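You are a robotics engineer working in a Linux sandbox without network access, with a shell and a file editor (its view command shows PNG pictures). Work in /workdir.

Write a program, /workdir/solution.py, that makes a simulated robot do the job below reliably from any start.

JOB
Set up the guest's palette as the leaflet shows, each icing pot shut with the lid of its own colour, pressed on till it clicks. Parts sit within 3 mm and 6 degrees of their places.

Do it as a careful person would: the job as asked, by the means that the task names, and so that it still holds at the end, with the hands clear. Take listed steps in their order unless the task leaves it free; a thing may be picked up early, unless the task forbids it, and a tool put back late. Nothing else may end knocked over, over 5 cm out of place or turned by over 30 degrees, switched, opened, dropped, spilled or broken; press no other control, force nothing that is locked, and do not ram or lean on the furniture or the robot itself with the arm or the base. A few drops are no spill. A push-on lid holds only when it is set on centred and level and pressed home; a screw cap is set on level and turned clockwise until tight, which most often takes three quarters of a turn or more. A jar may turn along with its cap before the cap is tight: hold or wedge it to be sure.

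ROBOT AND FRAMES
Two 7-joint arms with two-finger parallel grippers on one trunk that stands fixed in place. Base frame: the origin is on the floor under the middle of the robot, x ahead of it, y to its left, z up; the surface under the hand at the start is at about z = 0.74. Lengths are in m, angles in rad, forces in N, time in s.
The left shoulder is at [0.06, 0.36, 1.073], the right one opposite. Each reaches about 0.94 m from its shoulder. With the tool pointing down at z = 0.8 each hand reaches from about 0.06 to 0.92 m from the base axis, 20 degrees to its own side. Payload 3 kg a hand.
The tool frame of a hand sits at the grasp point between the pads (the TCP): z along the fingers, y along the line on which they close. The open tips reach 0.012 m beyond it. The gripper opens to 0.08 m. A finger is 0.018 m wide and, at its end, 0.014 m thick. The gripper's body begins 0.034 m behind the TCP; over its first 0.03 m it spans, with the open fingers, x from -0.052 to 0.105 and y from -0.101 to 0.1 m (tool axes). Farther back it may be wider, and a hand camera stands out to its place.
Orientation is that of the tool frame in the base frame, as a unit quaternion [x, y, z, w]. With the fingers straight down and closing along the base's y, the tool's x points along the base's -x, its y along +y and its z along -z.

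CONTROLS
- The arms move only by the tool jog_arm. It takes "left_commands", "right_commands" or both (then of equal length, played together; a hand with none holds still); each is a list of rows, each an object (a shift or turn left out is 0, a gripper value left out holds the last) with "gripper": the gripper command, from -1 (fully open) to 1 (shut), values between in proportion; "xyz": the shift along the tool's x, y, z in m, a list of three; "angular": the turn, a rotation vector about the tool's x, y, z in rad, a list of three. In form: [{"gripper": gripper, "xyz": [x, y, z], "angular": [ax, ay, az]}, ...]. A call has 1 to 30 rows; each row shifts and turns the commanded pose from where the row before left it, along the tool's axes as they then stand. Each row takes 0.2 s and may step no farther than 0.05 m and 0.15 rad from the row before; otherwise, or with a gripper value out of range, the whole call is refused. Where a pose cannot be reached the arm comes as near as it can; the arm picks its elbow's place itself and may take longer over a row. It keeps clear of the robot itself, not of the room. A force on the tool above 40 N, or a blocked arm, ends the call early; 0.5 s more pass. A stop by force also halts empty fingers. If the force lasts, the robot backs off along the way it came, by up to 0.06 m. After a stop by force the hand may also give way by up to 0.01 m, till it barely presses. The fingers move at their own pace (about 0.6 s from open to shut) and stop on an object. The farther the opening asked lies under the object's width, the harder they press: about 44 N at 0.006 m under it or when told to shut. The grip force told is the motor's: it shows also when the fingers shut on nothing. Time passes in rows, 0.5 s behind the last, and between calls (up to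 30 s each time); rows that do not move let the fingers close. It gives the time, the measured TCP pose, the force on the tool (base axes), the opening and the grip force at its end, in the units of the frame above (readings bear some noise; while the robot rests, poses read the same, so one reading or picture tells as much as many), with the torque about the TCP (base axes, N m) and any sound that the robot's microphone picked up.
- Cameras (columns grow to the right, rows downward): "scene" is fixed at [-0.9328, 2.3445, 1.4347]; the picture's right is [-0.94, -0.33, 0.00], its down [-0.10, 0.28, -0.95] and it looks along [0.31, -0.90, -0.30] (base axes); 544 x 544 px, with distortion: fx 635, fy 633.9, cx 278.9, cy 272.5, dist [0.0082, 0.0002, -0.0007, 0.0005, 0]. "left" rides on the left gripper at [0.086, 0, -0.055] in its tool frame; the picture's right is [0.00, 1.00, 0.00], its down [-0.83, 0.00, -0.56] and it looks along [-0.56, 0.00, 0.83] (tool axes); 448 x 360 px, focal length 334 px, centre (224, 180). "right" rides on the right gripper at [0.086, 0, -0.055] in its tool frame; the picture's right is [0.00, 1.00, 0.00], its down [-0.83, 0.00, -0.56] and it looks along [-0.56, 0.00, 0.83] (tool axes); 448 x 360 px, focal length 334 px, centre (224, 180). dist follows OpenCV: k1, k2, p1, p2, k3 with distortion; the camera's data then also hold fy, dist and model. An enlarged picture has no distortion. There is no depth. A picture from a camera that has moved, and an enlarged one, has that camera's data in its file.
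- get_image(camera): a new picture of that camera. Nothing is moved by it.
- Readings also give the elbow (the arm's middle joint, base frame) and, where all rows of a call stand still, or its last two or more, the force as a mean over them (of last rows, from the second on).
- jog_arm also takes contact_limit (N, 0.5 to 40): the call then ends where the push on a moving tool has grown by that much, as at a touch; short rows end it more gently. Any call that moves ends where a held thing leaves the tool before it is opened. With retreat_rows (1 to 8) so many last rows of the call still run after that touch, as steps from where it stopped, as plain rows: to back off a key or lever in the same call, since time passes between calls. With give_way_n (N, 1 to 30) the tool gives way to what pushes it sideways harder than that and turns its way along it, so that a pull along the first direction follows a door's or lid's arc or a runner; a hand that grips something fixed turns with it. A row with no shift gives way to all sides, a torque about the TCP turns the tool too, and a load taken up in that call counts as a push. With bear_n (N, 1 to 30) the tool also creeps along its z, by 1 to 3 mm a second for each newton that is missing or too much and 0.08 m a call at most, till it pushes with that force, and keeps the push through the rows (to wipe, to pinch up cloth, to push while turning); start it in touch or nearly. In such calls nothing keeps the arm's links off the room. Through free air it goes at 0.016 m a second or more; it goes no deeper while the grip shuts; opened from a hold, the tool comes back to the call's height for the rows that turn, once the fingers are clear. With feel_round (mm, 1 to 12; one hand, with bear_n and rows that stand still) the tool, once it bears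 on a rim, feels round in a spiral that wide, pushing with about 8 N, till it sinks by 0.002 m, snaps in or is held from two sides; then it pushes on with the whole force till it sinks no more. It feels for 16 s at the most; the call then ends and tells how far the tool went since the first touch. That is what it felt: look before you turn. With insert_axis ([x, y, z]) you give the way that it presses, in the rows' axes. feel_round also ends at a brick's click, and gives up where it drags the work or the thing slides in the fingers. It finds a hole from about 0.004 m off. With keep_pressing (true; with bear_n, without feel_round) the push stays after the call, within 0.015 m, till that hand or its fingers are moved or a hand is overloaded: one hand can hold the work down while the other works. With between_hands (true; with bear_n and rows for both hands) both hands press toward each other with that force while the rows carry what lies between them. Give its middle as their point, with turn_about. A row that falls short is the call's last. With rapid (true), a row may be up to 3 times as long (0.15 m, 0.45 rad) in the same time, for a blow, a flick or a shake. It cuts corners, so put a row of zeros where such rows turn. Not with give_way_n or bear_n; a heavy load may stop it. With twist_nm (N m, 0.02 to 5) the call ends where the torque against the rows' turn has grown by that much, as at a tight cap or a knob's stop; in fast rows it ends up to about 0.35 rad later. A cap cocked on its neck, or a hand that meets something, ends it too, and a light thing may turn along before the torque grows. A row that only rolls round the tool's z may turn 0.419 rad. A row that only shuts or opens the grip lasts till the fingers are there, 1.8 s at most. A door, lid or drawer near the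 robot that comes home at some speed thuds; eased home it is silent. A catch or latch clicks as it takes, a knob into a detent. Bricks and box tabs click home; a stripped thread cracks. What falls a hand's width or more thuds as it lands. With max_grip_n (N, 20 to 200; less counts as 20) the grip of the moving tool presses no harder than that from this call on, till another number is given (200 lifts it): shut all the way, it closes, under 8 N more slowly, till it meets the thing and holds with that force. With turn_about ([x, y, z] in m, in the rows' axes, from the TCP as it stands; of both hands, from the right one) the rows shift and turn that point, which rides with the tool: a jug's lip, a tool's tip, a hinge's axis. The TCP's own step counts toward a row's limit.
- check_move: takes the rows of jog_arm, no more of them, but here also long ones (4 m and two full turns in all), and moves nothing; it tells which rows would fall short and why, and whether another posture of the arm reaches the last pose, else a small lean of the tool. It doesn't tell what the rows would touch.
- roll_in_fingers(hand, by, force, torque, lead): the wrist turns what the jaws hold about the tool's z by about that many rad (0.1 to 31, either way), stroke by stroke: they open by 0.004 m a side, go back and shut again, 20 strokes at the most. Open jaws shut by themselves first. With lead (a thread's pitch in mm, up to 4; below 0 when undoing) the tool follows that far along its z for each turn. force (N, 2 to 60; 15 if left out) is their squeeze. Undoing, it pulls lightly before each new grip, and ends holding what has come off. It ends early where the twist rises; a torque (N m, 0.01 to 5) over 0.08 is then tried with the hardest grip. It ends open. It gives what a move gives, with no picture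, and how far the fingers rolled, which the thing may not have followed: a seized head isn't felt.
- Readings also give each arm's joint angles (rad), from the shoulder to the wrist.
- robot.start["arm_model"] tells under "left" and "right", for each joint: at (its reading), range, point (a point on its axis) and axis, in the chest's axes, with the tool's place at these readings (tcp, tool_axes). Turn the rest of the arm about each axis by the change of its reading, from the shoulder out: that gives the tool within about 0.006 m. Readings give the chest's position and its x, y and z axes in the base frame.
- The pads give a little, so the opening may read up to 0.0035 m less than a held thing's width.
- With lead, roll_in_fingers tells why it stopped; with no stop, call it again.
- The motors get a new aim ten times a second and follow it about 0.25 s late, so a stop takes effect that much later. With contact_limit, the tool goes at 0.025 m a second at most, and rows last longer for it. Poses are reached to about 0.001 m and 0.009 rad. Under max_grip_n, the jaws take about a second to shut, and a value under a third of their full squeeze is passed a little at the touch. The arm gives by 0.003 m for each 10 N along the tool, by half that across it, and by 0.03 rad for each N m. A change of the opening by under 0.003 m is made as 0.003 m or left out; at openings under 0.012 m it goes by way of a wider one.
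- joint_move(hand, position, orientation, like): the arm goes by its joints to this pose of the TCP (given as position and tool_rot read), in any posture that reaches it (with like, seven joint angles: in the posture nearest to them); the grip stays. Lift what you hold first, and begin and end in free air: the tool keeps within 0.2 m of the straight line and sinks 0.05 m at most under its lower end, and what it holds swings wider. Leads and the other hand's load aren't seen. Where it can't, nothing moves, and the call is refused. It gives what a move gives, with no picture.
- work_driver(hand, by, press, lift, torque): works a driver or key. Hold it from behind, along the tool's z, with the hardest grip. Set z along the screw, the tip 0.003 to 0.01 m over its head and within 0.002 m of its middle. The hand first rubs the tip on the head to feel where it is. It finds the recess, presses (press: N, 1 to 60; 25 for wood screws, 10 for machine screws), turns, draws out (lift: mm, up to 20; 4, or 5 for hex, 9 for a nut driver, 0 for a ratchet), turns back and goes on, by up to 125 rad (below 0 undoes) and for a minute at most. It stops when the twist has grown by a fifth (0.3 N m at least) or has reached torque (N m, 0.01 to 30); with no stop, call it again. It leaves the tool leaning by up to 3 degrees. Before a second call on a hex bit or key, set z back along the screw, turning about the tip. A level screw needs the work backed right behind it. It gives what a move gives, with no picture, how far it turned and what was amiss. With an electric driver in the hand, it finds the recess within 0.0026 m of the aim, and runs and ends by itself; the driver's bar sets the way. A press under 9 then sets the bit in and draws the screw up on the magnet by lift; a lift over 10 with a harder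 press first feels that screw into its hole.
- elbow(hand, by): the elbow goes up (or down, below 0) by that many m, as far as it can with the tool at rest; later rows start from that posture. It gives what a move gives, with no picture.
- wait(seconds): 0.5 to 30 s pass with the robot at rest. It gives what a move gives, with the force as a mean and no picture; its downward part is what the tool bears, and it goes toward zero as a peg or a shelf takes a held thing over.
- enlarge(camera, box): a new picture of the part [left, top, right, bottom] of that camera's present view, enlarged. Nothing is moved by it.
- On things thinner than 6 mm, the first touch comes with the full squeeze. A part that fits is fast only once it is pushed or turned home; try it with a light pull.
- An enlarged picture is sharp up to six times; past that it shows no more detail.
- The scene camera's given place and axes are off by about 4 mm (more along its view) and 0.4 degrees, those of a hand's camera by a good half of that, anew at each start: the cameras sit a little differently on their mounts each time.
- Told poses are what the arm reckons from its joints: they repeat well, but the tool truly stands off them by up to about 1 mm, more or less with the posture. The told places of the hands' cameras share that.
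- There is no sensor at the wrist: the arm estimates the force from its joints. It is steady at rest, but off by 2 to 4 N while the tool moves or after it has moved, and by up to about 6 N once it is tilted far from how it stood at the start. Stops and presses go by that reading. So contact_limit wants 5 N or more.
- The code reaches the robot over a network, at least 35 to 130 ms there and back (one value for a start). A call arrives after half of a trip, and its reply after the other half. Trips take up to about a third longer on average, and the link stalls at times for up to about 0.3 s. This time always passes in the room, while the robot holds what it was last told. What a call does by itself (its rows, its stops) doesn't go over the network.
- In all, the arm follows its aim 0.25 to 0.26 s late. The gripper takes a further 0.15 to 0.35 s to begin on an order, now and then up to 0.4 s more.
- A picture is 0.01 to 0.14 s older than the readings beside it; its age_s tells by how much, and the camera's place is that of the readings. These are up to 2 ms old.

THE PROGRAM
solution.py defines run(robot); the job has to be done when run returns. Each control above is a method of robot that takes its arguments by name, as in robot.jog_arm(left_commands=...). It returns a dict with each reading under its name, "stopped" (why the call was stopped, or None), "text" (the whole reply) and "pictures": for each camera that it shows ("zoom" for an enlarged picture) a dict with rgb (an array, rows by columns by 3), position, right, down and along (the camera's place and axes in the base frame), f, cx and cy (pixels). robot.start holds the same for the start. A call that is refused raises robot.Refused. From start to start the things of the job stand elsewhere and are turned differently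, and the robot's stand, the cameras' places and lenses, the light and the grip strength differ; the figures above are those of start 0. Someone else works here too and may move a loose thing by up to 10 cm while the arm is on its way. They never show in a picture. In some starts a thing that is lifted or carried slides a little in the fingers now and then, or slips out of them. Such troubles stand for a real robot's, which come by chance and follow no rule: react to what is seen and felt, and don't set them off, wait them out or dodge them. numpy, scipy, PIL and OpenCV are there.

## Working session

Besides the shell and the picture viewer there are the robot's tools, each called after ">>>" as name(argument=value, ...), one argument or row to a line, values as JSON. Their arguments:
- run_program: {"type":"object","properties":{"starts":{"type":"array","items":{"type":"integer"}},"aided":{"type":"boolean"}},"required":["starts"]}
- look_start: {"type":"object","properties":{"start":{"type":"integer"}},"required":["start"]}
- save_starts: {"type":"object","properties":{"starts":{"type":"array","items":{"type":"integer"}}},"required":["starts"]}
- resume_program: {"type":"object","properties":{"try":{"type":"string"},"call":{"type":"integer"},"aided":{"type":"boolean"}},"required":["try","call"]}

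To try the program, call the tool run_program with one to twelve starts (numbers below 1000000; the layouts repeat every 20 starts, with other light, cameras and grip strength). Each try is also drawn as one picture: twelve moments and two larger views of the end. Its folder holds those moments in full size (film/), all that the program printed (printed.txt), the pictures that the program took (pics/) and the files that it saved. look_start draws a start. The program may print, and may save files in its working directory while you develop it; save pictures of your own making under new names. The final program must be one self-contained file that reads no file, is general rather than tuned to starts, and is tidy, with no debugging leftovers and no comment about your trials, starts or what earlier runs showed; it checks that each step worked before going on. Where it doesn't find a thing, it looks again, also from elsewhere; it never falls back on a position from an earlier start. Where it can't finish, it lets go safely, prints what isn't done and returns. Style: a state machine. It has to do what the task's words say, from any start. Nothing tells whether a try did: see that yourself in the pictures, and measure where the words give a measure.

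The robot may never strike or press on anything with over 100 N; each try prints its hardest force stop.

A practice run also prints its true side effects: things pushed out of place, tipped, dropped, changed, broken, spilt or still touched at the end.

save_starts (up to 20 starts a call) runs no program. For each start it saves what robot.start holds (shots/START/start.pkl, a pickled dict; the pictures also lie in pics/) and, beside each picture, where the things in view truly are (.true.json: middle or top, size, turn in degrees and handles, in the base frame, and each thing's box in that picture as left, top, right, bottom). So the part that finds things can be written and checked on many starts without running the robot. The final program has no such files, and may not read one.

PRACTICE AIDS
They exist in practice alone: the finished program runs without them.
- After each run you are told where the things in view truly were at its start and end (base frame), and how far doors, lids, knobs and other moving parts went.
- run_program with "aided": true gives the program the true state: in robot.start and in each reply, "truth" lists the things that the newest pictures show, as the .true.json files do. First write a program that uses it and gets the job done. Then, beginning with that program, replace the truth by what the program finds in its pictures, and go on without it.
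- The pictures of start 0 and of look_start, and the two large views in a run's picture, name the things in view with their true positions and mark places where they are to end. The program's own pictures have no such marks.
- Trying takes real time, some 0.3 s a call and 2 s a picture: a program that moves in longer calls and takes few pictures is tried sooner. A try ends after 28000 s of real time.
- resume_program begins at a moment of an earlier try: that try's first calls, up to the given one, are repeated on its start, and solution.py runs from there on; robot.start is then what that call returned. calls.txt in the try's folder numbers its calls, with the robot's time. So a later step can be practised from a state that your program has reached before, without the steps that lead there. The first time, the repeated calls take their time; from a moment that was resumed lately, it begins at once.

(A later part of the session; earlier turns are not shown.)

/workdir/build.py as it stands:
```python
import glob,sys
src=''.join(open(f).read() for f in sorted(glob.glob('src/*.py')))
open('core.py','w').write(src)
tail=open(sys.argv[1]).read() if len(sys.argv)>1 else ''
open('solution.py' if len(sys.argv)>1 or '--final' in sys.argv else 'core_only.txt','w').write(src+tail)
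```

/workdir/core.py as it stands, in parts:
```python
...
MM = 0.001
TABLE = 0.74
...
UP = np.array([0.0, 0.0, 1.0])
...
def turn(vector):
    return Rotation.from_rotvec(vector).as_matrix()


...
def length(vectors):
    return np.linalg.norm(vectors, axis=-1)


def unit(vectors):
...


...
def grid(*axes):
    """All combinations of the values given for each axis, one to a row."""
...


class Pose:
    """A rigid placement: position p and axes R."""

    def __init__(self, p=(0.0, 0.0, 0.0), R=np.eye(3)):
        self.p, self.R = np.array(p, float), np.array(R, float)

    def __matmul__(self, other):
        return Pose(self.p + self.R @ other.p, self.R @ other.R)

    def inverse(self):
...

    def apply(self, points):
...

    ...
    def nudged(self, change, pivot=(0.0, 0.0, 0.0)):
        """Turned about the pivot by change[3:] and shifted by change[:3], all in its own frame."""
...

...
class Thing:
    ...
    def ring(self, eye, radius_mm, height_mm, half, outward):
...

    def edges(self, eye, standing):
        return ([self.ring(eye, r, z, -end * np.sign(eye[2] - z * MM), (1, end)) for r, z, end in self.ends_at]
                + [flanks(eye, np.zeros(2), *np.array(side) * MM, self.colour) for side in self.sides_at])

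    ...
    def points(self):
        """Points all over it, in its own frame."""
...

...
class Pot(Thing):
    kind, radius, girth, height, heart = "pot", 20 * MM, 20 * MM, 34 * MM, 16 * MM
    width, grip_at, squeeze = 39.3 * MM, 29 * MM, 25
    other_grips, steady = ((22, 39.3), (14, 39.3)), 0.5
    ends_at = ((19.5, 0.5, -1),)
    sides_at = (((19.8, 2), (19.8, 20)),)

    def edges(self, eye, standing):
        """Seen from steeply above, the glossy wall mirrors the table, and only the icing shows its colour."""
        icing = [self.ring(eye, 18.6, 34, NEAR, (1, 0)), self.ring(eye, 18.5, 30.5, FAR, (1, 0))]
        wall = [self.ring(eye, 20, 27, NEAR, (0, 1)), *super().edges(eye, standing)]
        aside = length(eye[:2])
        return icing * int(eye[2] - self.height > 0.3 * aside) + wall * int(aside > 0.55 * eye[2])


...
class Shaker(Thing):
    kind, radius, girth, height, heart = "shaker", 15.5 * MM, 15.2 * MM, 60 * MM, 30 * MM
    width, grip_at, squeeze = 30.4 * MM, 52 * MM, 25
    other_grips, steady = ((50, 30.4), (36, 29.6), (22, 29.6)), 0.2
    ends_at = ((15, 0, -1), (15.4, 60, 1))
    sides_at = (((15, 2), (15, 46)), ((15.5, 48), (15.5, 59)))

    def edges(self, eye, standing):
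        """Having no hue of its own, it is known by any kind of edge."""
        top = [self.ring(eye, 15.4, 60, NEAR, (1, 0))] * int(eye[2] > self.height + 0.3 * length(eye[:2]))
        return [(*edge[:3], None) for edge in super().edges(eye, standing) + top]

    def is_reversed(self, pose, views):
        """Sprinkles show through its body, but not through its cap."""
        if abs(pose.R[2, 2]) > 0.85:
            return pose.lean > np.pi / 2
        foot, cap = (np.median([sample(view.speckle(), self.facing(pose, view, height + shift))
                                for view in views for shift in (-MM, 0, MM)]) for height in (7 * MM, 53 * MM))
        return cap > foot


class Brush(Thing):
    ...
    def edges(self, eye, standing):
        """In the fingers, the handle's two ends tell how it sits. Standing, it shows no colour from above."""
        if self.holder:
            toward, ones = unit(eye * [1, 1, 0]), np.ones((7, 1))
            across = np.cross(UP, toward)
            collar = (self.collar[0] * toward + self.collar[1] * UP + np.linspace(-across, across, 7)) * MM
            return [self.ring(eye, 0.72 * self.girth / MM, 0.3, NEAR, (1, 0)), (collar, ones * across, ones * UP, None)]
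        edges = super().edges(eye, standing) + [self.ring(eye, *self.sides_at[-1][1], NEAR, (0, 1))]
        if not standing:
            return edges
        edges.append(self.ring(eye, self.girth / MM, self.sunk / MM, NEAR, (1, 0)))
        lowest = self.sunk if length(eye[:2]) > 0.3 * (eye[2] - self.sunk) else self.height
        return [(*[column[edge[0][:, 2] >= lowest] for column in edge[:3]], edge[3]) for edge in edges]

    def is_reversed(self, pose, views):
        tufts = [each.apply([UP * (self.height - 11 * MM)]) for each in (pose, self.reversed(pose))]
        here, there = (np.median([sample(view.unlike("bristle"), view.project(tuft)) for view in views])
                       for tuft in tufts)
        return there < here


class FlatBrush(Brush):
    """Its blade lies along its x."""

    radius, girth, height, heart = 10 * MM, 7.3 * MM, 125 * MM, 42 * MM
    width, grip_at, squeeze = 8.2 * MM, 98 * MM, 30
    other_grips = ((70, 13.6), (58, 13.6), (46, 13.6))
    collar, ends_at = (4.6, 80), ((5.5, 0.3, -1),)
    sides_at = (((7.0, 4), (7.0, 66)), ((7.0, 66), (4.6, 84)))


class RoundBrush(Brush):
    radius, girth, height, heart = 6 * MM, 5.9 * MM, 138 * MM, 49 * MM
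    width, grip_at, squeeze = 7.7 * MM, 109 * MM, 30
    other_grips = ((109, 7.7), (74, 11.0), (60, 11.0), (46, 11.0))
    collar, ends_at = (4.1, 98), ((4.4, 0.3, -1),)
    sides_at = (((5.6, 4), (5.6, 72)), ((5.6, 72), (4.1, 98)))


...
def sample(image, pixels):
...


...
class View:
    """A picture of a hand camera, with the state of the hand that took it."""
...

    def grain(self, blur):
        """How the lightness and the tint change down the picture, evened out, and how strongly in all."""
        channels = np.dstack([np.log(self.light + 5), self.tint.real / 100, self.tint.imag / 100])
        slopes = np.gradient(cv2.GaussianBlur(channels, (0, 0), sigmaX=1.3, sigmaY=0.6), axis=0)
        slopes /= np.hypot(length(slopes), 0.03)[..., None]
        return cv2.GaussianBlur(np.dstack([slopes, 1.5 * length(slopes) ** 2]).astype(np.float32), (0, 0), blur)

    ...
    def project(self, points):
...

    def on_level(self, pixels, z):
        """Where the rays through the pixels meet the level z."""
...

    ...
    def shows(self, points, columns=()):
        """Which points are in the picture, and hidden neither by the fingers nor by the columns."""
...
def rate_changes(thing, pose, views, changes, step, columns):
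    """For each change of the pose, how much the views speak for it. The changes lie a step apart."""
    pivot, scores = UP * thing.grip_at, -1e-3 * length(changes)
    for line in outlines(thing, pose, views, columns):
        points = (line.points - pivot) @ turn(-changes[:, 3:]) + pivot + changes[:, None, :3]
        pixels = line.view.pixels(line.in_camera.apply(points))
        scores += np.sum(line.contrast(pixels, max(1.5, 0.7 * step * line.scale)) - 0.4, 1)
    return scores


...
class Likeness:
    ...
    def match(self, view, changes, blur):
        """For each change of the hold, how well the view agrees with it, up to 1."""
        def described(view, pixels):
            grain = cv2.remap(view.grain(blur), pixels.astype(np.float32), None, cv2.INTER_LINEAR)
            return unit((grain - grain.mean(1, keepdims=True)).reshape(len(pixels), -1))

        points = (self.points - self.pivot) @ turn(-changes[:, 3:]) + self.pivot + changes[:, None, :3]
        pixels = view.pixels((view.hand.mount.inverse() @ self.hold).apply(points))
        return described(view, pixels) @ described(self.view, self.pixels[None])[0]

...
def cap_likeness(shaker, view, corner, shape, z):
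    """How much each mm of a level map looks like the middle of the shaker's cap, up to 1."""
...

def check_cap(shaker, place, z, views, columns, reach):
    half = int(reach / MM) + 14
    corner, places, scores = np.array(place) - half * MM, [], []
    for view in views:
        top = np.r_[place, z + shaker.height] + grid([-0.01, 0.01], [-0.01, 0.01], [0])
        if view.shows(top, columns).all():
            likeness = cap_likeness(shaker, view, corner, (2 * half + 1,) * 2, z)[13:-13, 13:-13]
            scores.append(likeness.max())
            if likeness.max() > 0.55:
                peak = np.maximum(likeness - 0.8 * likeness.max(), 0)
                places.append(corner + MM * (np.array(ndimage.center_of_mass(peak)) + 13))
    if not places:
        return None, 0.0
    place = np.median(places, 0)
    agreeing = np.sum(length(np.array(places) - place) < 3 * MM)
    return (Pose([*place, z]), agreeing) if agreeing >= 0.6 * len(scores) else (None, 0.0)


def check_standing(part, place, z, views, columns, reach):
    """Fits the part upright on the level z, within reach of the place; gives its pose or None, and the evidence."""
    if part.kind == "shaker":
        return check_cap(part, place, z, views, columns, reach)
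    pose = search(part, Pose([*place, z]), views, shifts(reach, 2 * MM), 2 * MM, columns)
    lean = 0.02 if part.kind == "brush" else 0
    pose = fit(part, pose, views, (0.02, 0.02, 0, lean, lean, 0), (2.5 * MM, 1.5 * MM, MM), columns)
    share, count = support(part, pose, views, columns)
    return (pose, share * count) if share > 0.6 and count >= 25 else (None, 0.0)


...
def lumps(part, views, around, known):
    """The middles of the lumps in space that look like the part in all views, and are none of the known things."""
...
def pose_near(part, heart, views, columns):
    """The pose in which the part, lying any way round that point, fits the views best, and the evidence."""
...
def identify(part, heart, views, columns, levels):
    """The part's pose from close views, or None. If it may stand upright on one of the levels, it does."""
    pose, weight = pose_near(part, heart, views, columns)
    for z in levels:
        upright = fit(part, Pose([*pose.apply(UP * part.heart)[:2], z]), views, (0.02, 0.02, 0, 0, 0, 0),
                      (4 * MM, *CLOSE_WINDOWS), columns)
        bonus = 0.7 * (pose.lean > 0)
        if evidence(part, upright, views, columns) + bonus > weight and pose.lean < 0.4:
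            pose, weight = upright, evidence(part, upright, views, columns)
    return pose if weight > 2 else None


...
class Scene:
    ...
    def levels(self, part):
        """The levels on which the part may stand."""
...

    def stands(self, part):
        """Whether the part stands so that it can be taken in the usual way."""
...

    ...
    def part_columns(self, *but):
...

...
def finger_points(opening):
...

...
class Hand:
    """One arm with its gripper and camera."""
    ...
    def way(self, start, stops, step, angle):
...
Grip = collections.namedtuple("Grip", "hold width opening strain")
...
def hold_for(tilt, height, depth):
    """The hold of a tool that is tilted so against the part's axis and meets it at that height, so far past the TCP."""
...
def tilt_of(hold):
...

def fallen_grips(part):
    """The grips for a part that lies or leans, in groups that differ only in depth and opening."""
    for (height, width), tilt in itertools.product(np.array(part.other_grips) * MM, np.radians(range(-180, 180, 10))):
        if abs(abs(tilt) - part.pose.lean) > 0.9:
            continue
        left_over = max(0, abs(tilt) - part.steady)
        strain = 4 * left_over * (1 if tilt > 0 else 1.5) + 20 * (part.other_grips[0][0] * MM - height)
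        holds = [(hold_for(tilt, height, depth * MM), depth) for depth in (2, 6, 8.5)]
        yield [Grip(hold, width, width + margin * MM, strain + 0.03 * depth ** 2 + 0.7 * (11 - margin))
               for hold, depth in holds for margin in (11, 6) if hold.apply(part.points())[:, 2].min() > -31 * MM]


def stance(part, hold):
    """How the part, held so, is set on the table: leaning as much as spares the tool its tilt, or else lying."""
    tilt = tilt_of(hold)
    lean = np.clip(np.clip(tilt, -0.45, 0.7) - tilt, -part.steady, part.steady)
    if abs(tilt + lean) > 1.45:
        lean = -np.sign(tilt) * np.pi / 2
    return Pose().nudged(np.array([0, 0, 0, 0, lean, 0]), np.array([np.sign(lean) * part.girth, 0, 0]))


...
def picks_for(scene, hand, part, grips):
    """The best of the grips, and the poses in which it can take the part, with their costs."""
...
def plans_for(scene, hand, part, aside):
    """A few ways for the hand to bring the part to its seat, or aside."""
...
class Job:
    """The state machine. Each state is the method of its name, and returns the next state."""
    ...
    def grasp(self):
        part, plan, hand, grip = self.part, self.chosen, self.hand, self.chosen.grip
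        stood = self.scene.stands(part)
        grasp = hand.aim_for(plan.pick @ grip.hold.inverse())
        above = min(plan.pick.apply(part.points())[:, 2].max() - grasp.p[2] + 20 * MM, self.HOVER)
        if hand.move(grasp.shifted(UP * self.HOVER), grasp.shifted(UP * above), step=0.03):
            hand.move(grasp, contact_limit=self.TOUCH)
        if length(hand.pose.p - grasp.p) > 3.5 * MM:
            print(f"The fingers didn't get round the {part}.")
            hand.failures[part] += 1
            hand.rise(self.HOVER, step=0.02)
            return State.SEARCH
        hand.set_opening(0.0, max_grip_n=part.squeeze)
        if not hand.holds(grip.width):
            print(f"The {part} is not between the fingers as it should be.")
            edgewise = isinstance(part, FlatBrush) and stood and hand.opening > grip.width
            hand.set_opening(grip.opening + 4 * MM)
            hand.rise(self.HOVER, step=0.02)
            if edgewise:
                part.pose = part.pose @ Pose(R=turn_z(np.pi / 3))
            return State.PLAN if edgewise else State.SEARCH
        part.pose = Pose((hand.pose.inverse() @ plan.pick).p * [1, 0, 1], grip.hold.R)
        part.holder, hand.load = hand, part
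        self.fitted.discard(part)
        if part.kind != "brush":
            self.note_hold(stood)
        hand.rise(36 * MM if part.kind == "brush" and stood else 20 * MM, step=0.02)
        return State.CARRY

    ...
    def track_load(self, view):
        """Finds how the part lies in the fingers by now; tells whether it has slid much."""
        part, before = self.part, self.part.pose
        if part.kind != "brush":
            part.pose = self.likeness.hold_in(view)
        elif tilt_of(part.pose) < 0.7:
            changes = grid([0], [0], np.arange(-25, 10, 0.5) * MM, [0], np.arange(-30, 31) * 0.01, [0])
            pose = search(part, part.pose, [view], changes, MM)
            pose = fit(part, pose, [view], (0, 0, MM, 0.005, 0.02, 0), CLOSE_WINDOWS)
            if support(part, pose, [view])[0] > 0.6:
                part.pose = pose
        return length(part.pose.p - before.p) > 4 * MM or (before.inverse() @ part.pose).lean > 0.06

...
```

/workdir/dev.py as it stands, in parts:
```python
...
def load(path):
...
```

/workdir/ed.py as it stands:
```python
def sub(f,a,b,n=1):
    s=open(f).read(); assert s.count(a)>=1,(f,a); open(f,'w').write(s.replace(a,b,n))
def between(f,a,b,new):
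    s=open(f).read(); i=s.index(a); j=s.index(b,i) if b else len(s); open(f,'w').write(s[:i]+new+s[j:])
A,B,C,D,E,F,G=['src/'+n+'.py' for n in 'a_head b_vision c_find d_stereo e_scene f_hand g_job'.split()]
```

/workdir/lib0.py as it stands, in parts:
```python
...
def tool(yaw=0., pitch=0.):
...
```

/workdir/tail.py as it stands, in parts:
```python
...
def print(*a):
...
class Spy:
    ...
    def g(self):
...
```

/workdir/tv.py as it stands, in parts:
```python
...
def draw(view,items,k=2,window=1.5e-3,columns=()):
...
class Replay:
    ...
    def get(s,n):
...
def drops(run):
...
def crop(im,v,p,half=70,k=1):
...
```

View /workdir/v/a.png

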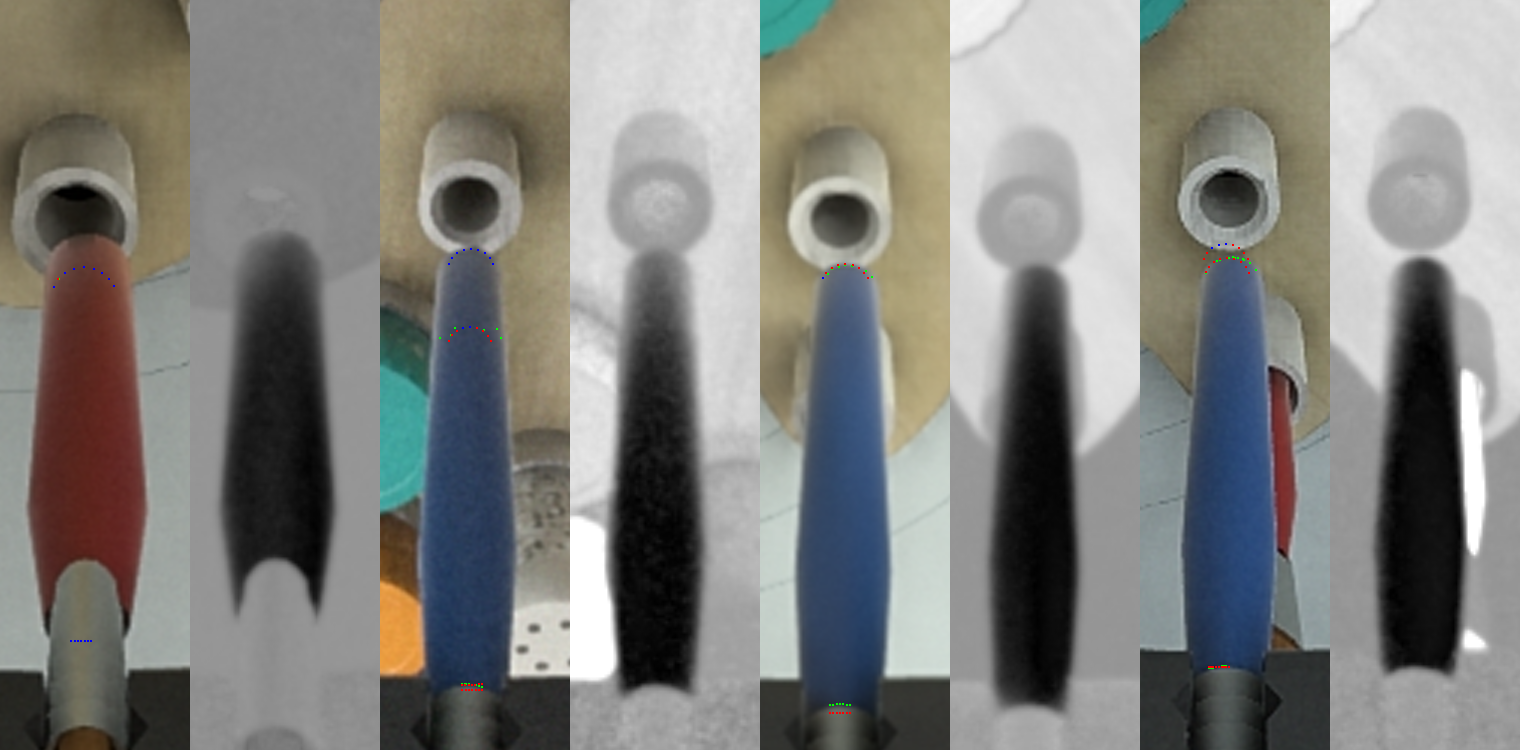

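```bash
cd /workdir && python - <<'E'
from ed import *
between(B,'''    def edges(self, eye, standing):
        """In the fingers, the handle's two''','''        edges = super().edges(eye, standing) + [self.ring(eye, *self.sides_at[-1][1]''','''    def edges(self, eye, standing):
        """Standing, it shows no colour from above."""
''')
sub(B,'''        return there < here

''','''        return there < here

    def hold_in(self, view):
        """How it sits in the fingers, from where the smooth handle ends in the view, below and above."""
        toward = unit((self.pose.inverse() @ view.hand.mount).p * [1, 1, 0])
        ends = np.array([self.ends_at[0][:2], self.collar]) @ [toward, UP] * MM
        changes, pivot = grid([0], [0], np.arange(-25, 10, 0.25) * MM, [0], np.arange(-75, 76) * 0.004, [0]), UP * self.grip_at
        pixels = view.project((view.tool @ self.pose).apply((ends - pivot) @ turn(-changes[:, 3:]) + pivot + changes[:, None, :3]))
        known = view.project((view.tool @ self.pose).apply(ends))
        start = view.project((view.tool @ self.pose).apply(self.girth * toward + UP * self.heart))
        cost = (changes[:, 2] / (8 * MM)) ** 2 + (changes[:, 4] / 0.08) ** 2
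        for index, end in enumerate(known):
            found = view.first_edge(start, unit(end - start), self.colour)
            if found is not None:
                cost += length(pixels[:, index] - found) ** 2
        return self.pose.nudged(changes[cost.argmin()], pivot) if cost.min() < 25 else self.pose

''')
sub(B,'''    def grain(self, blur):''','''    def first_edge(self, start, way, colour):
        """The pixel at which a patch of that colour ends, on the way from a pixel in it; None if it doesn't show."""
        line = start + np.arange(0, 200, 0.5)[:, None] * way
        line = line[np.all((line > 2) & (line < self.size - 3), 1)]
        strip = line[:, None] + np.arange(-2, 3)[:, None] * [way[1], -way[0]]
        unlike, anything = (sample(self.unlike(material), strip).mean(1) for material in (colour, None))
        if len(line) < 20 or unlike[0] > 0.6:
            return None
        change = np.hypot(*(np.abs(ndimage.gaussian_filter1d(profile, 2.0, order=1)) for profile in (unlike, anything)))
        self.dbg = change
        peaks = np.flatnonzero((change > 0.03) & (change == ndimage.maximum_filter1d(change, 9)))
        return line[peaks[0]] if len(peaks) else None

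    def grain(self, blur):''')
between(G,'''        if part.kind != "brush":
            part.pose = self.likeness''','''        return length(part.pose.p - before.p)''','''        part.pose = (part if part.kind == "brush" else self.likeness).hold_in(view)
''')
E
cat > t_br.py <<'E'
from tv import *
import types
fe=View.first_edge; info=[]
def fe2(self,start,way,colour):
    r=fe(self,start,way,colour)
    if r is not None:
        i=int(round(length(r-start)*2)); info.append(f"{self.dbg[:max(i-8,1)].max()*1e3:.0f}/{self.dbg[i]*1e3:.0f}")
    else: info.append('none')
    return r
View.first_edge=fe2
for run in sorted(glob.glob('runs/01[289]_*')):
    R=Replay(run[5:]); seen=set(); s=run[14:]
    for n,d in R.V.items():
        if d['part'] and d['part'][0]=='brush' and d['parts'][d['part']][1] and d['part'] not in seen:
            v,sc,p=R.get(n); info.clear()
            t=[t for t in d['truth'] if t['name']==('flat brush' if p.colour=='red' else 'round brush')]
            if not t or (v.tool@p.pose).p[2]<.79: continue
            seen.add(d['part'])
            b=p.pose; Job.track_load(types.SimpleNamespace(part=p),v)
            e=lambda q:np.round(((v.tool@q).apply(UP*p.height/2)-t[0]['centre'])*1e3,1)
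            s+=f" | {p.colour} z {e(b)[2]} {e(p.pose)[2]} {np.degrees(tilt_of(p.pose)-tilt_of(b)):.1f} {' '.join(info)}"
    print(s)
E
python t_br.py
```

```text
10 | red z -0.0 -0.0 0.0 16/36 27/34 | blue z -0.1 -10.3 11.2 18/30 22/31
11 | red z -0.2 -0.2 0.0 18/31 28/30 | blue z 1.6 1.6 0.0 19/31 19/33
12
13
4
6 | red z -0.0 -0.3 0.2 30/340 16/495 | blue z -0.5 -1.0 0.5 35/217 15/366
7 | red z 0.6 -2.2 6.2 27/33 18/522
8
9 | red z -0.2 -3.2 9.6 25/32 22/519
12 | red z 0.4 0.4 0.0 26/388 29/476 | blue z 0.3 0.8 0.7 28/220 25/360
13 | red z -0.0 -0.0 0.0 20/47 11/38 | blue z 0.0 0.0 0.0 20/38 24/30
4 | red z 0.0 -0.4 4.1 29/32 30/420 | blue z -0.3 -4.4 16.3 9/30 26/55
7 | red z -0.3 -2.5 7.3 25/36 17/505 | blue z -0.1 -0.3 0.0 29/231 27/388
14 | red z -0.5 -0.5 0.5 29/293 25/443 | blue z 0.5 0.8 0.7 30/236 18/337
15 | red z 10.8 -3.2 9.9 25/37 18/477 | blue z 0.5 0.3 0.2 40/227 29/376
16 | red z -0.4 -0.4 0.2 28/399 21/461 | blue z 0.4 0.1 0.7 27/234 26/376
17 | red z -0.4 -1.1 -0.2 24/343 32/407 | blue z 0.5 -0.7 3.4 22/30 26/324
18 | red z 14.3 -1.5 11.0 20/31 18/549 | blue z -0.6 -0.5 10.1 19/30 22/393
19 | red z -0.0 -1.0 7.1 24/36 21/451 | blue z 0.6 1.1 0.5 24/203 17/377
20 | red z 0.3 -0.6 7.8 24/33 18/402 | blue z 0.3 -0.2 0.5 30/244 13/368
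21 | red z 1.4 1.4 0.0 8/36 25/37 | blue z 0.5 0.5 0.0 29/35 11/39
22 | red z 0.0 0.5 0.0 37/396 22/490 | blue z 0.2 0.4 0.7 28/201 21/366
23 | red z -0.2 0.6 0.2 23/347 20/555 | blue z -0.3 -3.8 1.6 30/239 21/33
8 | red z 0.2 -0.6 5.7 28/53 29/459 | blue z -0.2 -0.8 5.7 30/35 26/401
9 | red z -0.3 -2.0 8.3 29/54 28/492 | blue z 0.5 -8.3 16.3 17/37 20/30
```

```bash
cd /workdir && sed -i 's/(change > 0.03)/(change > 0.11)/' src/b_vision.py && python t_br.py
```

```text
10 | red z -0.0 -0.8 -0.7 36/394 38/553 | blue z -0.1 -0.3 0.0 46/202 31/403
11 | red z -0.2 -0.7 0.0 38/377 31/455 | blue z 1.6 -0.4 0.5 41/196 33/357
12
13
4
6 | red z -0.0 -0.3 0.2 30/340 16/495 | blue z -0.5 -1.0 0.5 35/217 15/366
7 | red z 0.6 -0.9 -0.2 45/187 18/522
8
9 | red z -0.2 -1.5 -0.5 48/203 22/519
12 | red z 0.4 0.4 0.0 26/388 29/476 | blue z 0.3 0.8 0.7 28/220 25/360
13 | red z -0.0 -0.3 0.2 47/377 38/501 | blue z 0.0 -0.2 0.7 62/240 37/406
4 | red z 0.0 0.0 0.2 32/361 30/420 | blue z -0.3 -0.1 0.7 48/196 55/352
7 | red z -0.3 -1.1 0.0 40/235 17/505 | blue z -0.1 -0.3 0.0 29/231 27/388
14 | red z -0.5 -0.5 0.5 29/293 25/443 | blue z 0.5 0.8 0.7 30/236 18/337
15 | red z 10.8 -1.0 -0.2 63/257 18/477 | blue z 0.5 0.3 0.2 40/227 29/376
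16 | red z -0.4 -0.4 0.2 28/399 21/461 | blue z 0.4 0.1 0.7 27/234 26/376
17 | red z -0.4 -1.1 -0.2 24/343 32/407 | blue z 0.5 -0.5 0.5 33/183 26/324
18 | red z 14.3 -0.5 0.9 57/212 18/549 | blue z -0.6 -0.1 0.2 30/233 22/393
19 | red z -0.0 0.2 0.7 36/290 21/451 | blue z 0.6 1.1 0.5 24/203 17/377
20 | red z 0.3 0.6 0.7 39/259 18/402 | blue z 0.3 -0.2 0.5 30/244 13/368
21 | red z 1.4 1.2 0.5 43/184 38/477 | blue z 0.5 -0.0 -1.8 97/173 39/371
22 | red z 0.0 0.5 0.0 37/396 22/490 | blue z 0.2 0.4 0.7 28/201 21/366
23 | red z -0.2 0.6 0.2 23/347 20/555 | blue z -0.3 -0.5 0.7 30/239 33/381
8 | red z 0.2 0.5 0.2 53/237 29/459 | blue z -0.2 -0.4 2.1 35/161 26/401
9 | red z -0.3 -0.6 0.0 54/278 28/492 | blue z 0.5 -0.2 0.5 37/219 30/386
```

```bash
cd /workdir && python - <<'E'
from ed import *
between(B,'''        changes, pivot = grid([0], [0], np.arange(-25''','''class FlatBrush''','''        changes = grid([0], [0], np.arange(-100, 41) * 0.25 * MM, [0], np.arange(-75, 76) * 0.004, [0])
        pose, pivot = view.tool @ self.pose, UP * self.grip_at
        start = view.project(pose.apply(self.girth * toward + UP * self.heart))
        pixels = view.project(pose.apply(changed(ends, changes, pivot)))
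        cost = np.sum(30 * (changes != 0), 1) + (changes[:, 2] / (8 * MM)) ** 2 + (changes[:, 4] / 0.08) ** 2
        for index, end in enumerate(view.project(pose.apply(ends))):
            found = view.first_edge(start, unit(end - start), self.colour)
            if found is not None:
                cost += length(pixels[:, index] - found) ** 2
        return self.pose.nudged(changes[cost.argmin()], pivot) if cost.min() < 100 else self.pose


''')
sub(B,'''        self.dbg = change
''','')
sub(B,'''        points = (line.points - pivot) @ turn(-changes[:, 3:]) + pivot + changes[:, None, :3]
        pixels = line.view.pixels(line.in_camera.apply(points))
''','''        pixels = line.view.pixels(line.in_camera.apply(changed(line.points, changes, pivot)))
''')
sub(B,'''        points = (self.points - self.pivot) @ turn(-changes[:, 3:]) + self.pivot + changes[:, None, :3]
        pixels = view.pixels((view.hand.mount.inverse() @ self.hold).apply(points))
''','''        pixels = view.pixels((view.hand.mount.inverse() @ self.hold).apply(changed(self.points, changes, self.pivot)))
''')
sub(A,'''class Pose:''','''def changed(points, changes, pivot):
    """The points after each of the changes: a turn about the pivot by change[3:], and a shift by change[:3]."""
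    return (points - pivot) @ turn(-changes[:, 3:]) + pivot + changes[:, None, :3]


class Pose:''')
# shakers: cap search in space
between(C,'def check_cap','def check_standing','''def check_cap(shaker, place, z, views, columns, reach):
    half = int(reach / MM) + 14
    corner, places, tried = np.array(place) - half * MM, [], 0
    for view in views:
        if view.shows(np.r_[place, z + shaker.height] + grid([-0.012, 0.012], [-0.012, 0.012], [0]), columns).all():
            likeness, tried = cap_likeness(shaker, view, corner, (2 * half + 1,) * 2, z)[13:-13, 13:-13], tried + 1
            if likeness.max() > 0.55:
                peak = np.maximum(likeness - 0.8 * likeness.max(), 0)
                places.append(corner + MM * (np.array(ndimage.center_of_mass(peak)) + 13))
    if not places:
        return None, 0.0
    place = np.median(places, 0)
    agreeing = np.sum(length(np.array(places) - place) < 3 * MM)
    return (Pose([*place, z]), agreeing) if agreeing >= 0.5 * tried else (None, 0.0)


def cap_in_space(shaker, place, views, levels):
    """The pose of a shaker that stands near the place at any height, if most views show its cap there."""
    corner, heights = np.array(place) - 35 * MM, TABLE + np.arange(0, 45) * MM
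    maps = np.array([[cap_likeness(shaker, view, corner, (71, 71), z) for view in views] for z in heights])
    scores = np.sort(maps, 1)[:, -2:].mean(1) + 0.3 * maps.mean(1)
    level, *cell = np.unravel_index(scores.argmax(), scores.shape)
    z = min([*levels, heights[level]], key=lambda z: abs(z - heights[level]) - 2.5 * MM * (z in levels))
    return Pose([*(corner + MM * np.array(cell)), z]) if scores.max() > 0.8 else None


''')
sub(C,'''    pose, weight = pose_near(part, heart, views, columns)
    for z in levels:''','''    if part.kind == "shaker" and (pose := cap_in_space(part, heart[:2], views, levels)):
        return pose
    pose, weight = pose_near(part, heart, views, columns)
    for z in levels:''')
E
sed -i 's/^fe=View.first_edge; info=\[\]/info=[]/; /^def fe2/,/^View.first_edge/d' t_br.py; python t_br.py | awk '{printf "%s;", $0} END{print ""}' | sed 's/  */ /g'; cat > t1.py <<'E'
from tv import *
import time
R=Replay('019_start8')
for ns in ((359,361,364),(369,371,373),(384,386,388),(419,421,423),(376,379,382)):
    W=[R.get(n) for n in ns]; sc,p=W[0][1:]; t=time.time()
    c=W[0][0].on_level(W[0][0].middle,.77); r=cap_in_space(p,c[:2] if ns[0]==359 else [.69,.18],[w[0] for w in W],sc.levels(p)); print(r and r.p*1e3,time.time()-t)
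for run in ('017_start12','017_start13','017_start15','017_start16'):
    R,D=drops(run)
    for d in D:
        if d['key'][0]=='shaker':
            W=[R.get(n) for n in d['near']]; sc,p=W[0][1:]; r=cap_in_space(p,d['true']['centre'][:2],[w[0] for w in W],sc.levels(p)); print(d['true']['centre'],d['true']['tilt'],r and r.p*1e3)
E
python t1.py
```

```text
10 | red z -0.0 -0.0 0.0 | blue z -0.1 -0.1 0.0 ;11 | red z -0.2 -0.2 0.0 | blue z 1.6 1.6 0.0 ;12;13;4;6 | red z -0.0 -0.0 0.0 | blue z -0.5 -0.5 0.0 ;7 | red z 0.6 0.6 0.0 ;8;9 | red z -0.2 -0.2 0.0 ;12 | red z 0.4 0.4 0.0 | blue z 0.3 0.3 0.0 ;13 | red z -0.0 -0.0 0.0 | blue z 0.0 0.0 0.0 ;4 | red z 0.0 0.0 0.0 | blue z -0.3 -0.3 0.0 ;7 | red z -0.3 -0.3 0.0 | blue z -0.1 -0.1 0.0 ;14 | red z -0.5 -0.5 0.0 | blue z 0.5 0.5 0.0 ;15 | red z 10.8 -1.2 0.0 | blue z 0.5 0.5 0.0 ;16 | red z -0.4 -0.4 0.0 | blue z 0.4 0.4 0.0 ;17 | red z -0.4 -0.4 0.0 | blue z 0.5 0.5 0.0 ;18 | red z 14.3 0.0 0.0 | blue z -0.6 -0.6 0.0 ;19 | red z -0.0 -0.0 0.0 | blue z 0.6 0.6 0.0 ;20 | red z 0.3 0.3 0.0 | blue z 0.3 0.3 0.0 ;21 | red z 1.4 1.4 0.0 | blue z 0.5 0.5 -2.1 ;22 | red z 0.0 0.0 0.0 | blue z 0.2 0.2 0.0 ;23 | red z -0.2 -0.2 0.0 | blue z -0.3 -0.3 0.0 ;8 | red z 0.2 0.2 0.0 | blue z -0.2 -0.2 1.8 ;9 | red z -0.3 -0.3 0.0 | blue z 0.5 0.5 0.0 ;
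None 1.1806366443634033
[695. 174. 740.] 1.02081298828125
[695. 174. 740.] 1.1470298767089844
[695. 174. 740.] 1.1359376907348633
[695. 174. 740.] 1.2674202919006348
[0.524, 0.099, 0.759] 88 None
[0.526, 0.035, 0.758] 84 None
[0.494, 0.09, 0.755] 89 None
[0.509, -0.053, 0.758] 84 None
[0.588, 0.097, 0.759] 89 None
[0.589, 0.158, 0.755] 89 None
[0.58, 0.105, 0.773] 54 None
[0.621, -0.051, 0.766] 74 None
```

```bash
cd /workdir && sed -i 's/np.sum(30 \* (changes != 0), 1)/(changes != 0) @ [0, 0, 30, 0, 55, 0]/; s/if cost.min() < 100 else self.pose/if cost.min() < 130 else self.pose/' src/b_vision.py && cat > t_id.py <<'E'
from tv import *
import sys,time
out=[]
for run in ('017_start12','017_start13','017_start15','017_start16'):
    R,D=drops(run)
    for d in D:
        t=d['true']; c=np.array(t['centre'])
        W=[R.get(n) for n in d['near']]; sc,p=W[0][1:]; near=[w[0] for w in W]; sc.block=sc.block[:2]
        cols=sc.part_columns(p)
        L=lumps(p,near,c,cols); h=min(L,key=lambda h:length(h-c)) if L else c-UP*.02
        pose=identify(p,h,near,cols,sc.levels(p))
        out.append((run,d,pose and (pose.p,pose.R)))
pickle.dump(out,open('ident.pkl','wb'))
E
python t_id.py; cat > t_pl.py <<'E'
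from tv import *
import sys,time
class Rb:
    def __init__(s,n): s.start=pickle.load(open(f'shots/{n}/start.pkl','rb'))
ims=[]
for i,(run,d,pose) in enumerate(pickle.load(open('ident.pkl','rb'))):
    if len(sys.argv)>1 and str(i) not in sys.argv[1:]: continue
    R=Replay(run); rb=Rb(int(run[-2:])); hs=[Hand(rb,'left'),Hand(rb,'right')]
    v,sc,p=R.get(d['near'][1]); sc.block=sc.block[:2]; p.pose=Pose(*pose); t0=time.time()
    s=f"{i} {run[-2:]} {p} z {d['true']['centre'][2]} {d['true']['tilt']}/{np.degrees(p.pose.lean):.0f}"
    P=sorted([q for h in hs for q in plans_for(sc,h,p,not sc.stands(p))],key=lambda q:q.cost)
    if P: q=P[0]; s+=f" | {len(P)} {q.hand.side[0]} {q.cost:.1f} rel {np.degrees(tilt_of(q.grip.hold)):.0f} pick {180-np.degrees((q.pick@q.grip.hold.inverse()).lean):.0f} place {180-np.degrees((q.place@q.grip.hold.inverse()).lean):.0f} lean {np.degrees(q.place.lean):.0f} tcp {np.round(q.grip.hold.inverse().p*1e3)} m {(q.grip.opening-q.grip.width)*1e3:.0f}"
    else:
        s+=' NONE picks %s'%[sum(picks_for(sc,h,p,g) is not None for g in fallen_grips(p)) for h in hs]
        ims.append(crop(draw(v,[(p,p.pose)]),v,d['true']['centre'],90,2))
    print(s,f"{time.time()-t0:.0f}s",flush=True)
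if ims: cv2.imwrite('v/a.png',np.vstack([np.hstack((ims+[0*ims[0]]*3)[i:i+3]) for i in range(0,len(ims),3)])[...,::-1])
E
python t_pl.py
```

```text
0 12 yellow pot z 0.757 0/0 | 24 l 3.1 rel 0 pick 0 place 0 lean 0 tcp [ 0.  0. 29.] m 13 1s
1 12 white shaker z 0.759 88/88 | 15 r 6.9 rel 70 pick 18 place 59 lean 11 tcp [ 2.  0. 51.] m 11 9s
2 12 teal lid z 0.756 20/20 NONE picks [1, 2] 5s
3 12 black shaker z 0.758 84/84 | 27 r 7.2 rel 70 pick 14 place 59 lean 11 tcp [ 2.  0. 51.] m 11 10s
4 12 green pot z 0.764 90/92 | 22 r 9.9 rel 80 pick 19 place 51 lean 29 tcp [ 8.  0. 23.] m 11 5s
5 12 pink lid z 0.753 20/19 | 12 r 8.9 rel -40 pick 21 place 26 lean 14 tcp [-4.  0. 10.] m 11 6s
6 12 red brush z 0.76 100/100 NONE picks [0, 0] 3s
7 12 blue brush z 0.761 80/79 | 18 l 8.7 rel 70 pick 12 place 70 lean 0 tcp [  6.   0. 111.] m 11 3s
8 13 teal pot z 0.757 0/0 | 24 r 3.2 rel 0 pick 0 place 0 lean 0 tcp [ 0.  0. 29.] m 13 1s
9 13 white shaker z 0.755 89/90 NONE picks [0, 0] 4s
10 13 purple lid z 0.751 14/14 | 2 r 10.0 rel -40 pick 26 place 26 lean 14 tcp [-5.  0. 12.] m 11 7s
11 13 black shaker z 0.758 84/86 | 17 l 6.6 rel 70 pick 16 place 59 lean 11 tcp [ 2.  0. 51.] m 11 6s
12 13 green pot z 0.762 98/100 | 27 r 9.2 rel -60 pick 40 place 31 lean 29 tcp [-2.  0. 23.] m 11 7s
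13 13 yellow lid z 0.758 24/19 | 6 l 11.1 rel 60 pick 41 place 40 lean 20 tcp [5. 0. 9.] m 11 7s
14 13 red brush z 0.755 97/98 | 3 l 11.4 rel 90 pick 8 place 90 lean 0 tcp [ 6.  0. 70.] m 11 1s
15 13 blue brush z 0.812 0/0 | 6 r 0.0 rel 0 pick 0 place 0 lean 0 tcp [  0.   0. 109.] m 18 0s
16 15 pink pot z 0.771 0/4 | 24 l 3.1 rel 0 pick 0 place 0 lean 0 tcp [ 0.  0. 29.] m 13 1s
17 15 white shaker z 0.759 89/88 | 25 r 6.7 rel 80 pick 8 place 69 lean 11 tcp [ 2.  0. 50.] m 11 10s
18 15 black shaker z 0.755 89/90 | 24 r 7.5 rel 80 pick 10 place 69 lean 11 tcp [ 2.  0. 50.] m 11 10s
19 15 orange lid z 0.745 0/0 | 8 l 7.0 rel -12 pick 12 place 12 lean 0 tcp [-2.  0. 16.] m 13 0s
20 15 red brush z 0.806 0/0 | 6 l 0.6 rel 0 pick 0 place 0 lean 0 tcp [ 0.  0. 98.] m 18 0s
21 15 blue brush z 0.857 0/0 | 6 l 0.0 rel 0 pick 0 place 0 lean 0 tcp [  0.   0. 109.] m 18 1s
22 16 orange pot z 0.76 90/90 | 20 l 8.2 rel 80 pick 10 place 51 lean 29 tcp [ 2.  0. 22.] m 11 7s
23 16 white shaker z 0.773 54/54 | 23 r 10.2 rel 50 pick 4 place 40 lean 10 tcp [ 7.  0. 55.] m 11 3s
24 16 purple lid z 0.762 5/17 | 6 r 13.3 rel -40 pick 28 place 26 lean 14 tcp [-5.  0. 12.] m 11 6s
25 16 black shaker z 0.766 74/74 | 18 l 10.1 rel 70 pick 4 place 59 lean 11 tcp [ 8.  0. 53.] m 11 6s
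26 16 teal pot z 0.76 90/92 NONE picks [0, 0] 2s
27 16 green lid z 0.76 0/6 NONE picks [9, 9] 12s
28 16 red brush z 0.751 90/89 NONE picks [0, 0] 3s
29 16 blue brush z 0.812 0/0 | 6 l 0.0 rel 0 pick 0 place 0 lean 0 tcp [  0.   0. 109.] m 18 1s
```

View /workdir/v/a.png

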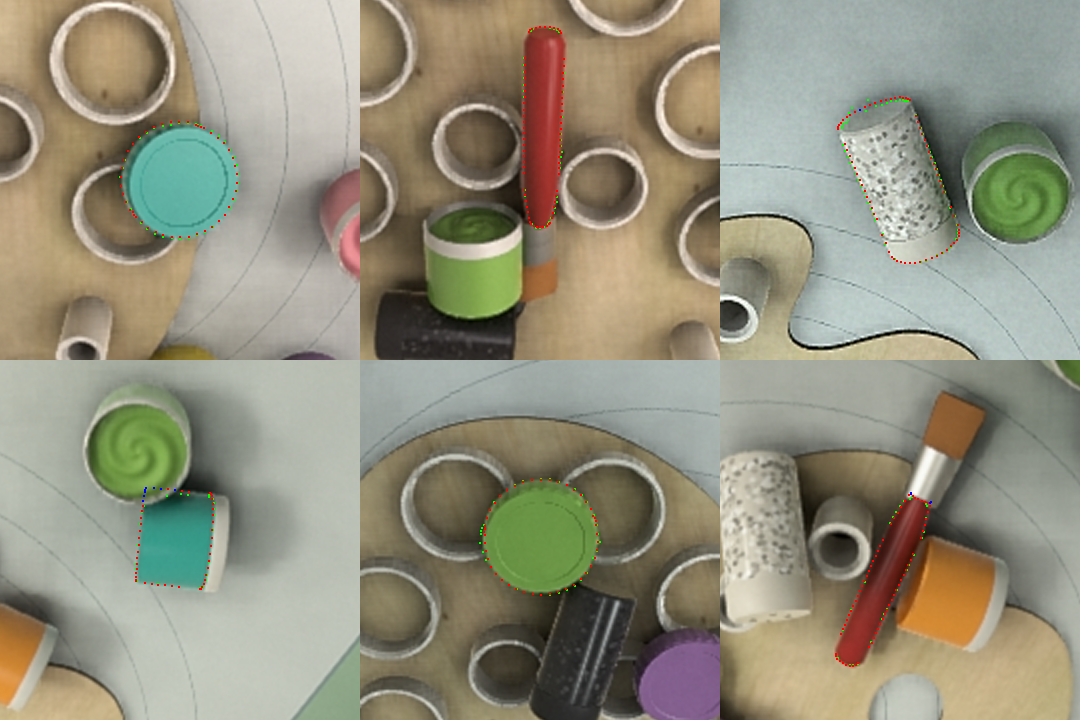

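```bash
cd /workdir && python - <<'E'
from ed import *
sub(B,'other_grips, steady = ((22, 39.3), (14, 39.3)), 0.5','other_grips, steady = ((22, 39.3), (29, 39.3), (14, 39.3), (7, 39.3)), 0.5')
sub(B,'((50, 30.4), (36, 29.6), (22, 29.6)), 0.2','((50, 30.4), (36, 29.6), (22, 29.6), (9, 29.6)), 0.2')
sub(B,'((70, 13.6), (58, 13.6), (46, 13.6))','((66, 13.8), (56, 13.6), (46, 13.2), (32, 12.4), (20, 11.8), (8, 11.0))')
sub(B,'((109, 7.7), (74, 11.0), (60, 11.0), (46, 11.0))','((109, 7.7), (74, 11.0), (60, 10.8), (46, 10.4), (32, 9.8), (20, 9.4), (8, 8.8))')
between(F,'def fallen_grips','def stance','''def fallen_grips(part):
    """The grips for a part that lies or leans, in groups that differ only in depth and opening."""
    def has_room(hold, width):
        fingers = (stance(part, hold) @ hold.inverse()).apply(finger_points(width))
        return hold.apply(part.points())[:, 2].min() > -31 * MM and fingers[:, 2].min() > 0

    for (height, width), tilt in itertools.product(np.array(part.other_grips) * MM, np.radians(range(-180, 180, 10))):
        if abs(abs(tilt) - part.pose.lean) < 0.9:
            left_over = max(0, abs(tilt) - part.steady)
            strain = 4 * left_over * (1 if tilt > 0 else 1.5) + 20 * abs(part.other_grips[0][0] * MM - height)
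            holds = [(hold_for(tilt, height, depth * MM), depth) for depth in (2, 6, 8.5, 11)]
            yield [Grip(hold, width, width + margin * MM, strain + 0.03 * depth ** 2 + 0.7 * (11 - margin))
                   for hold, depth in holds if has_room(hold, width) for margin in (11, 6)]


''')
E
cat > t1.py <<'E'
from tv import *
for run,c in (('019_start21','red'),('019_start21','blue')):
    R=Replay(run)
    n=[n for n,d in R.V.items() if d['part']==('brush',c) and d['parts'][d['part']][1]][0]
    v,sc,p=R.get(n); P=v.tool@p.pose; out=[]
    for z in (4,8,20,32,46,56,60,66,74,80):
        ys=np.arange(-12,12,.05)*MM; pr=sample(v.unlike(None),v.project(P.apply(np.c_[0*ys,ys,0*ys+z*MM]))); g=np.abs(ndimage.gaussian_filter1d(pr,4,order=1))
        out.append((z,round((ys[240+g[240:].argmax()]-ys[g[:240].argmax()])*1e3,1)))
    print(c,out)
E
python t1.py | sed 's/np.float64//g'
```

```text
red [(4, (12.1)), (8, (11.3)), (20, (12.8)), (32, (13.6)), (46, (13.8)), (56, (13.7)), (60, (14.0)), (66, (13.5)), (74, (11.4)), (80, (7.0))]
blue [(4, (11.7)), (8, (11.5)), (20, (10.5)), (32, (11.7)), (46, (10.4)), (56, (10.6)), (60, (10.7)), (66, (11.0)), (74, (12.0)), (80, (11.2))]
```

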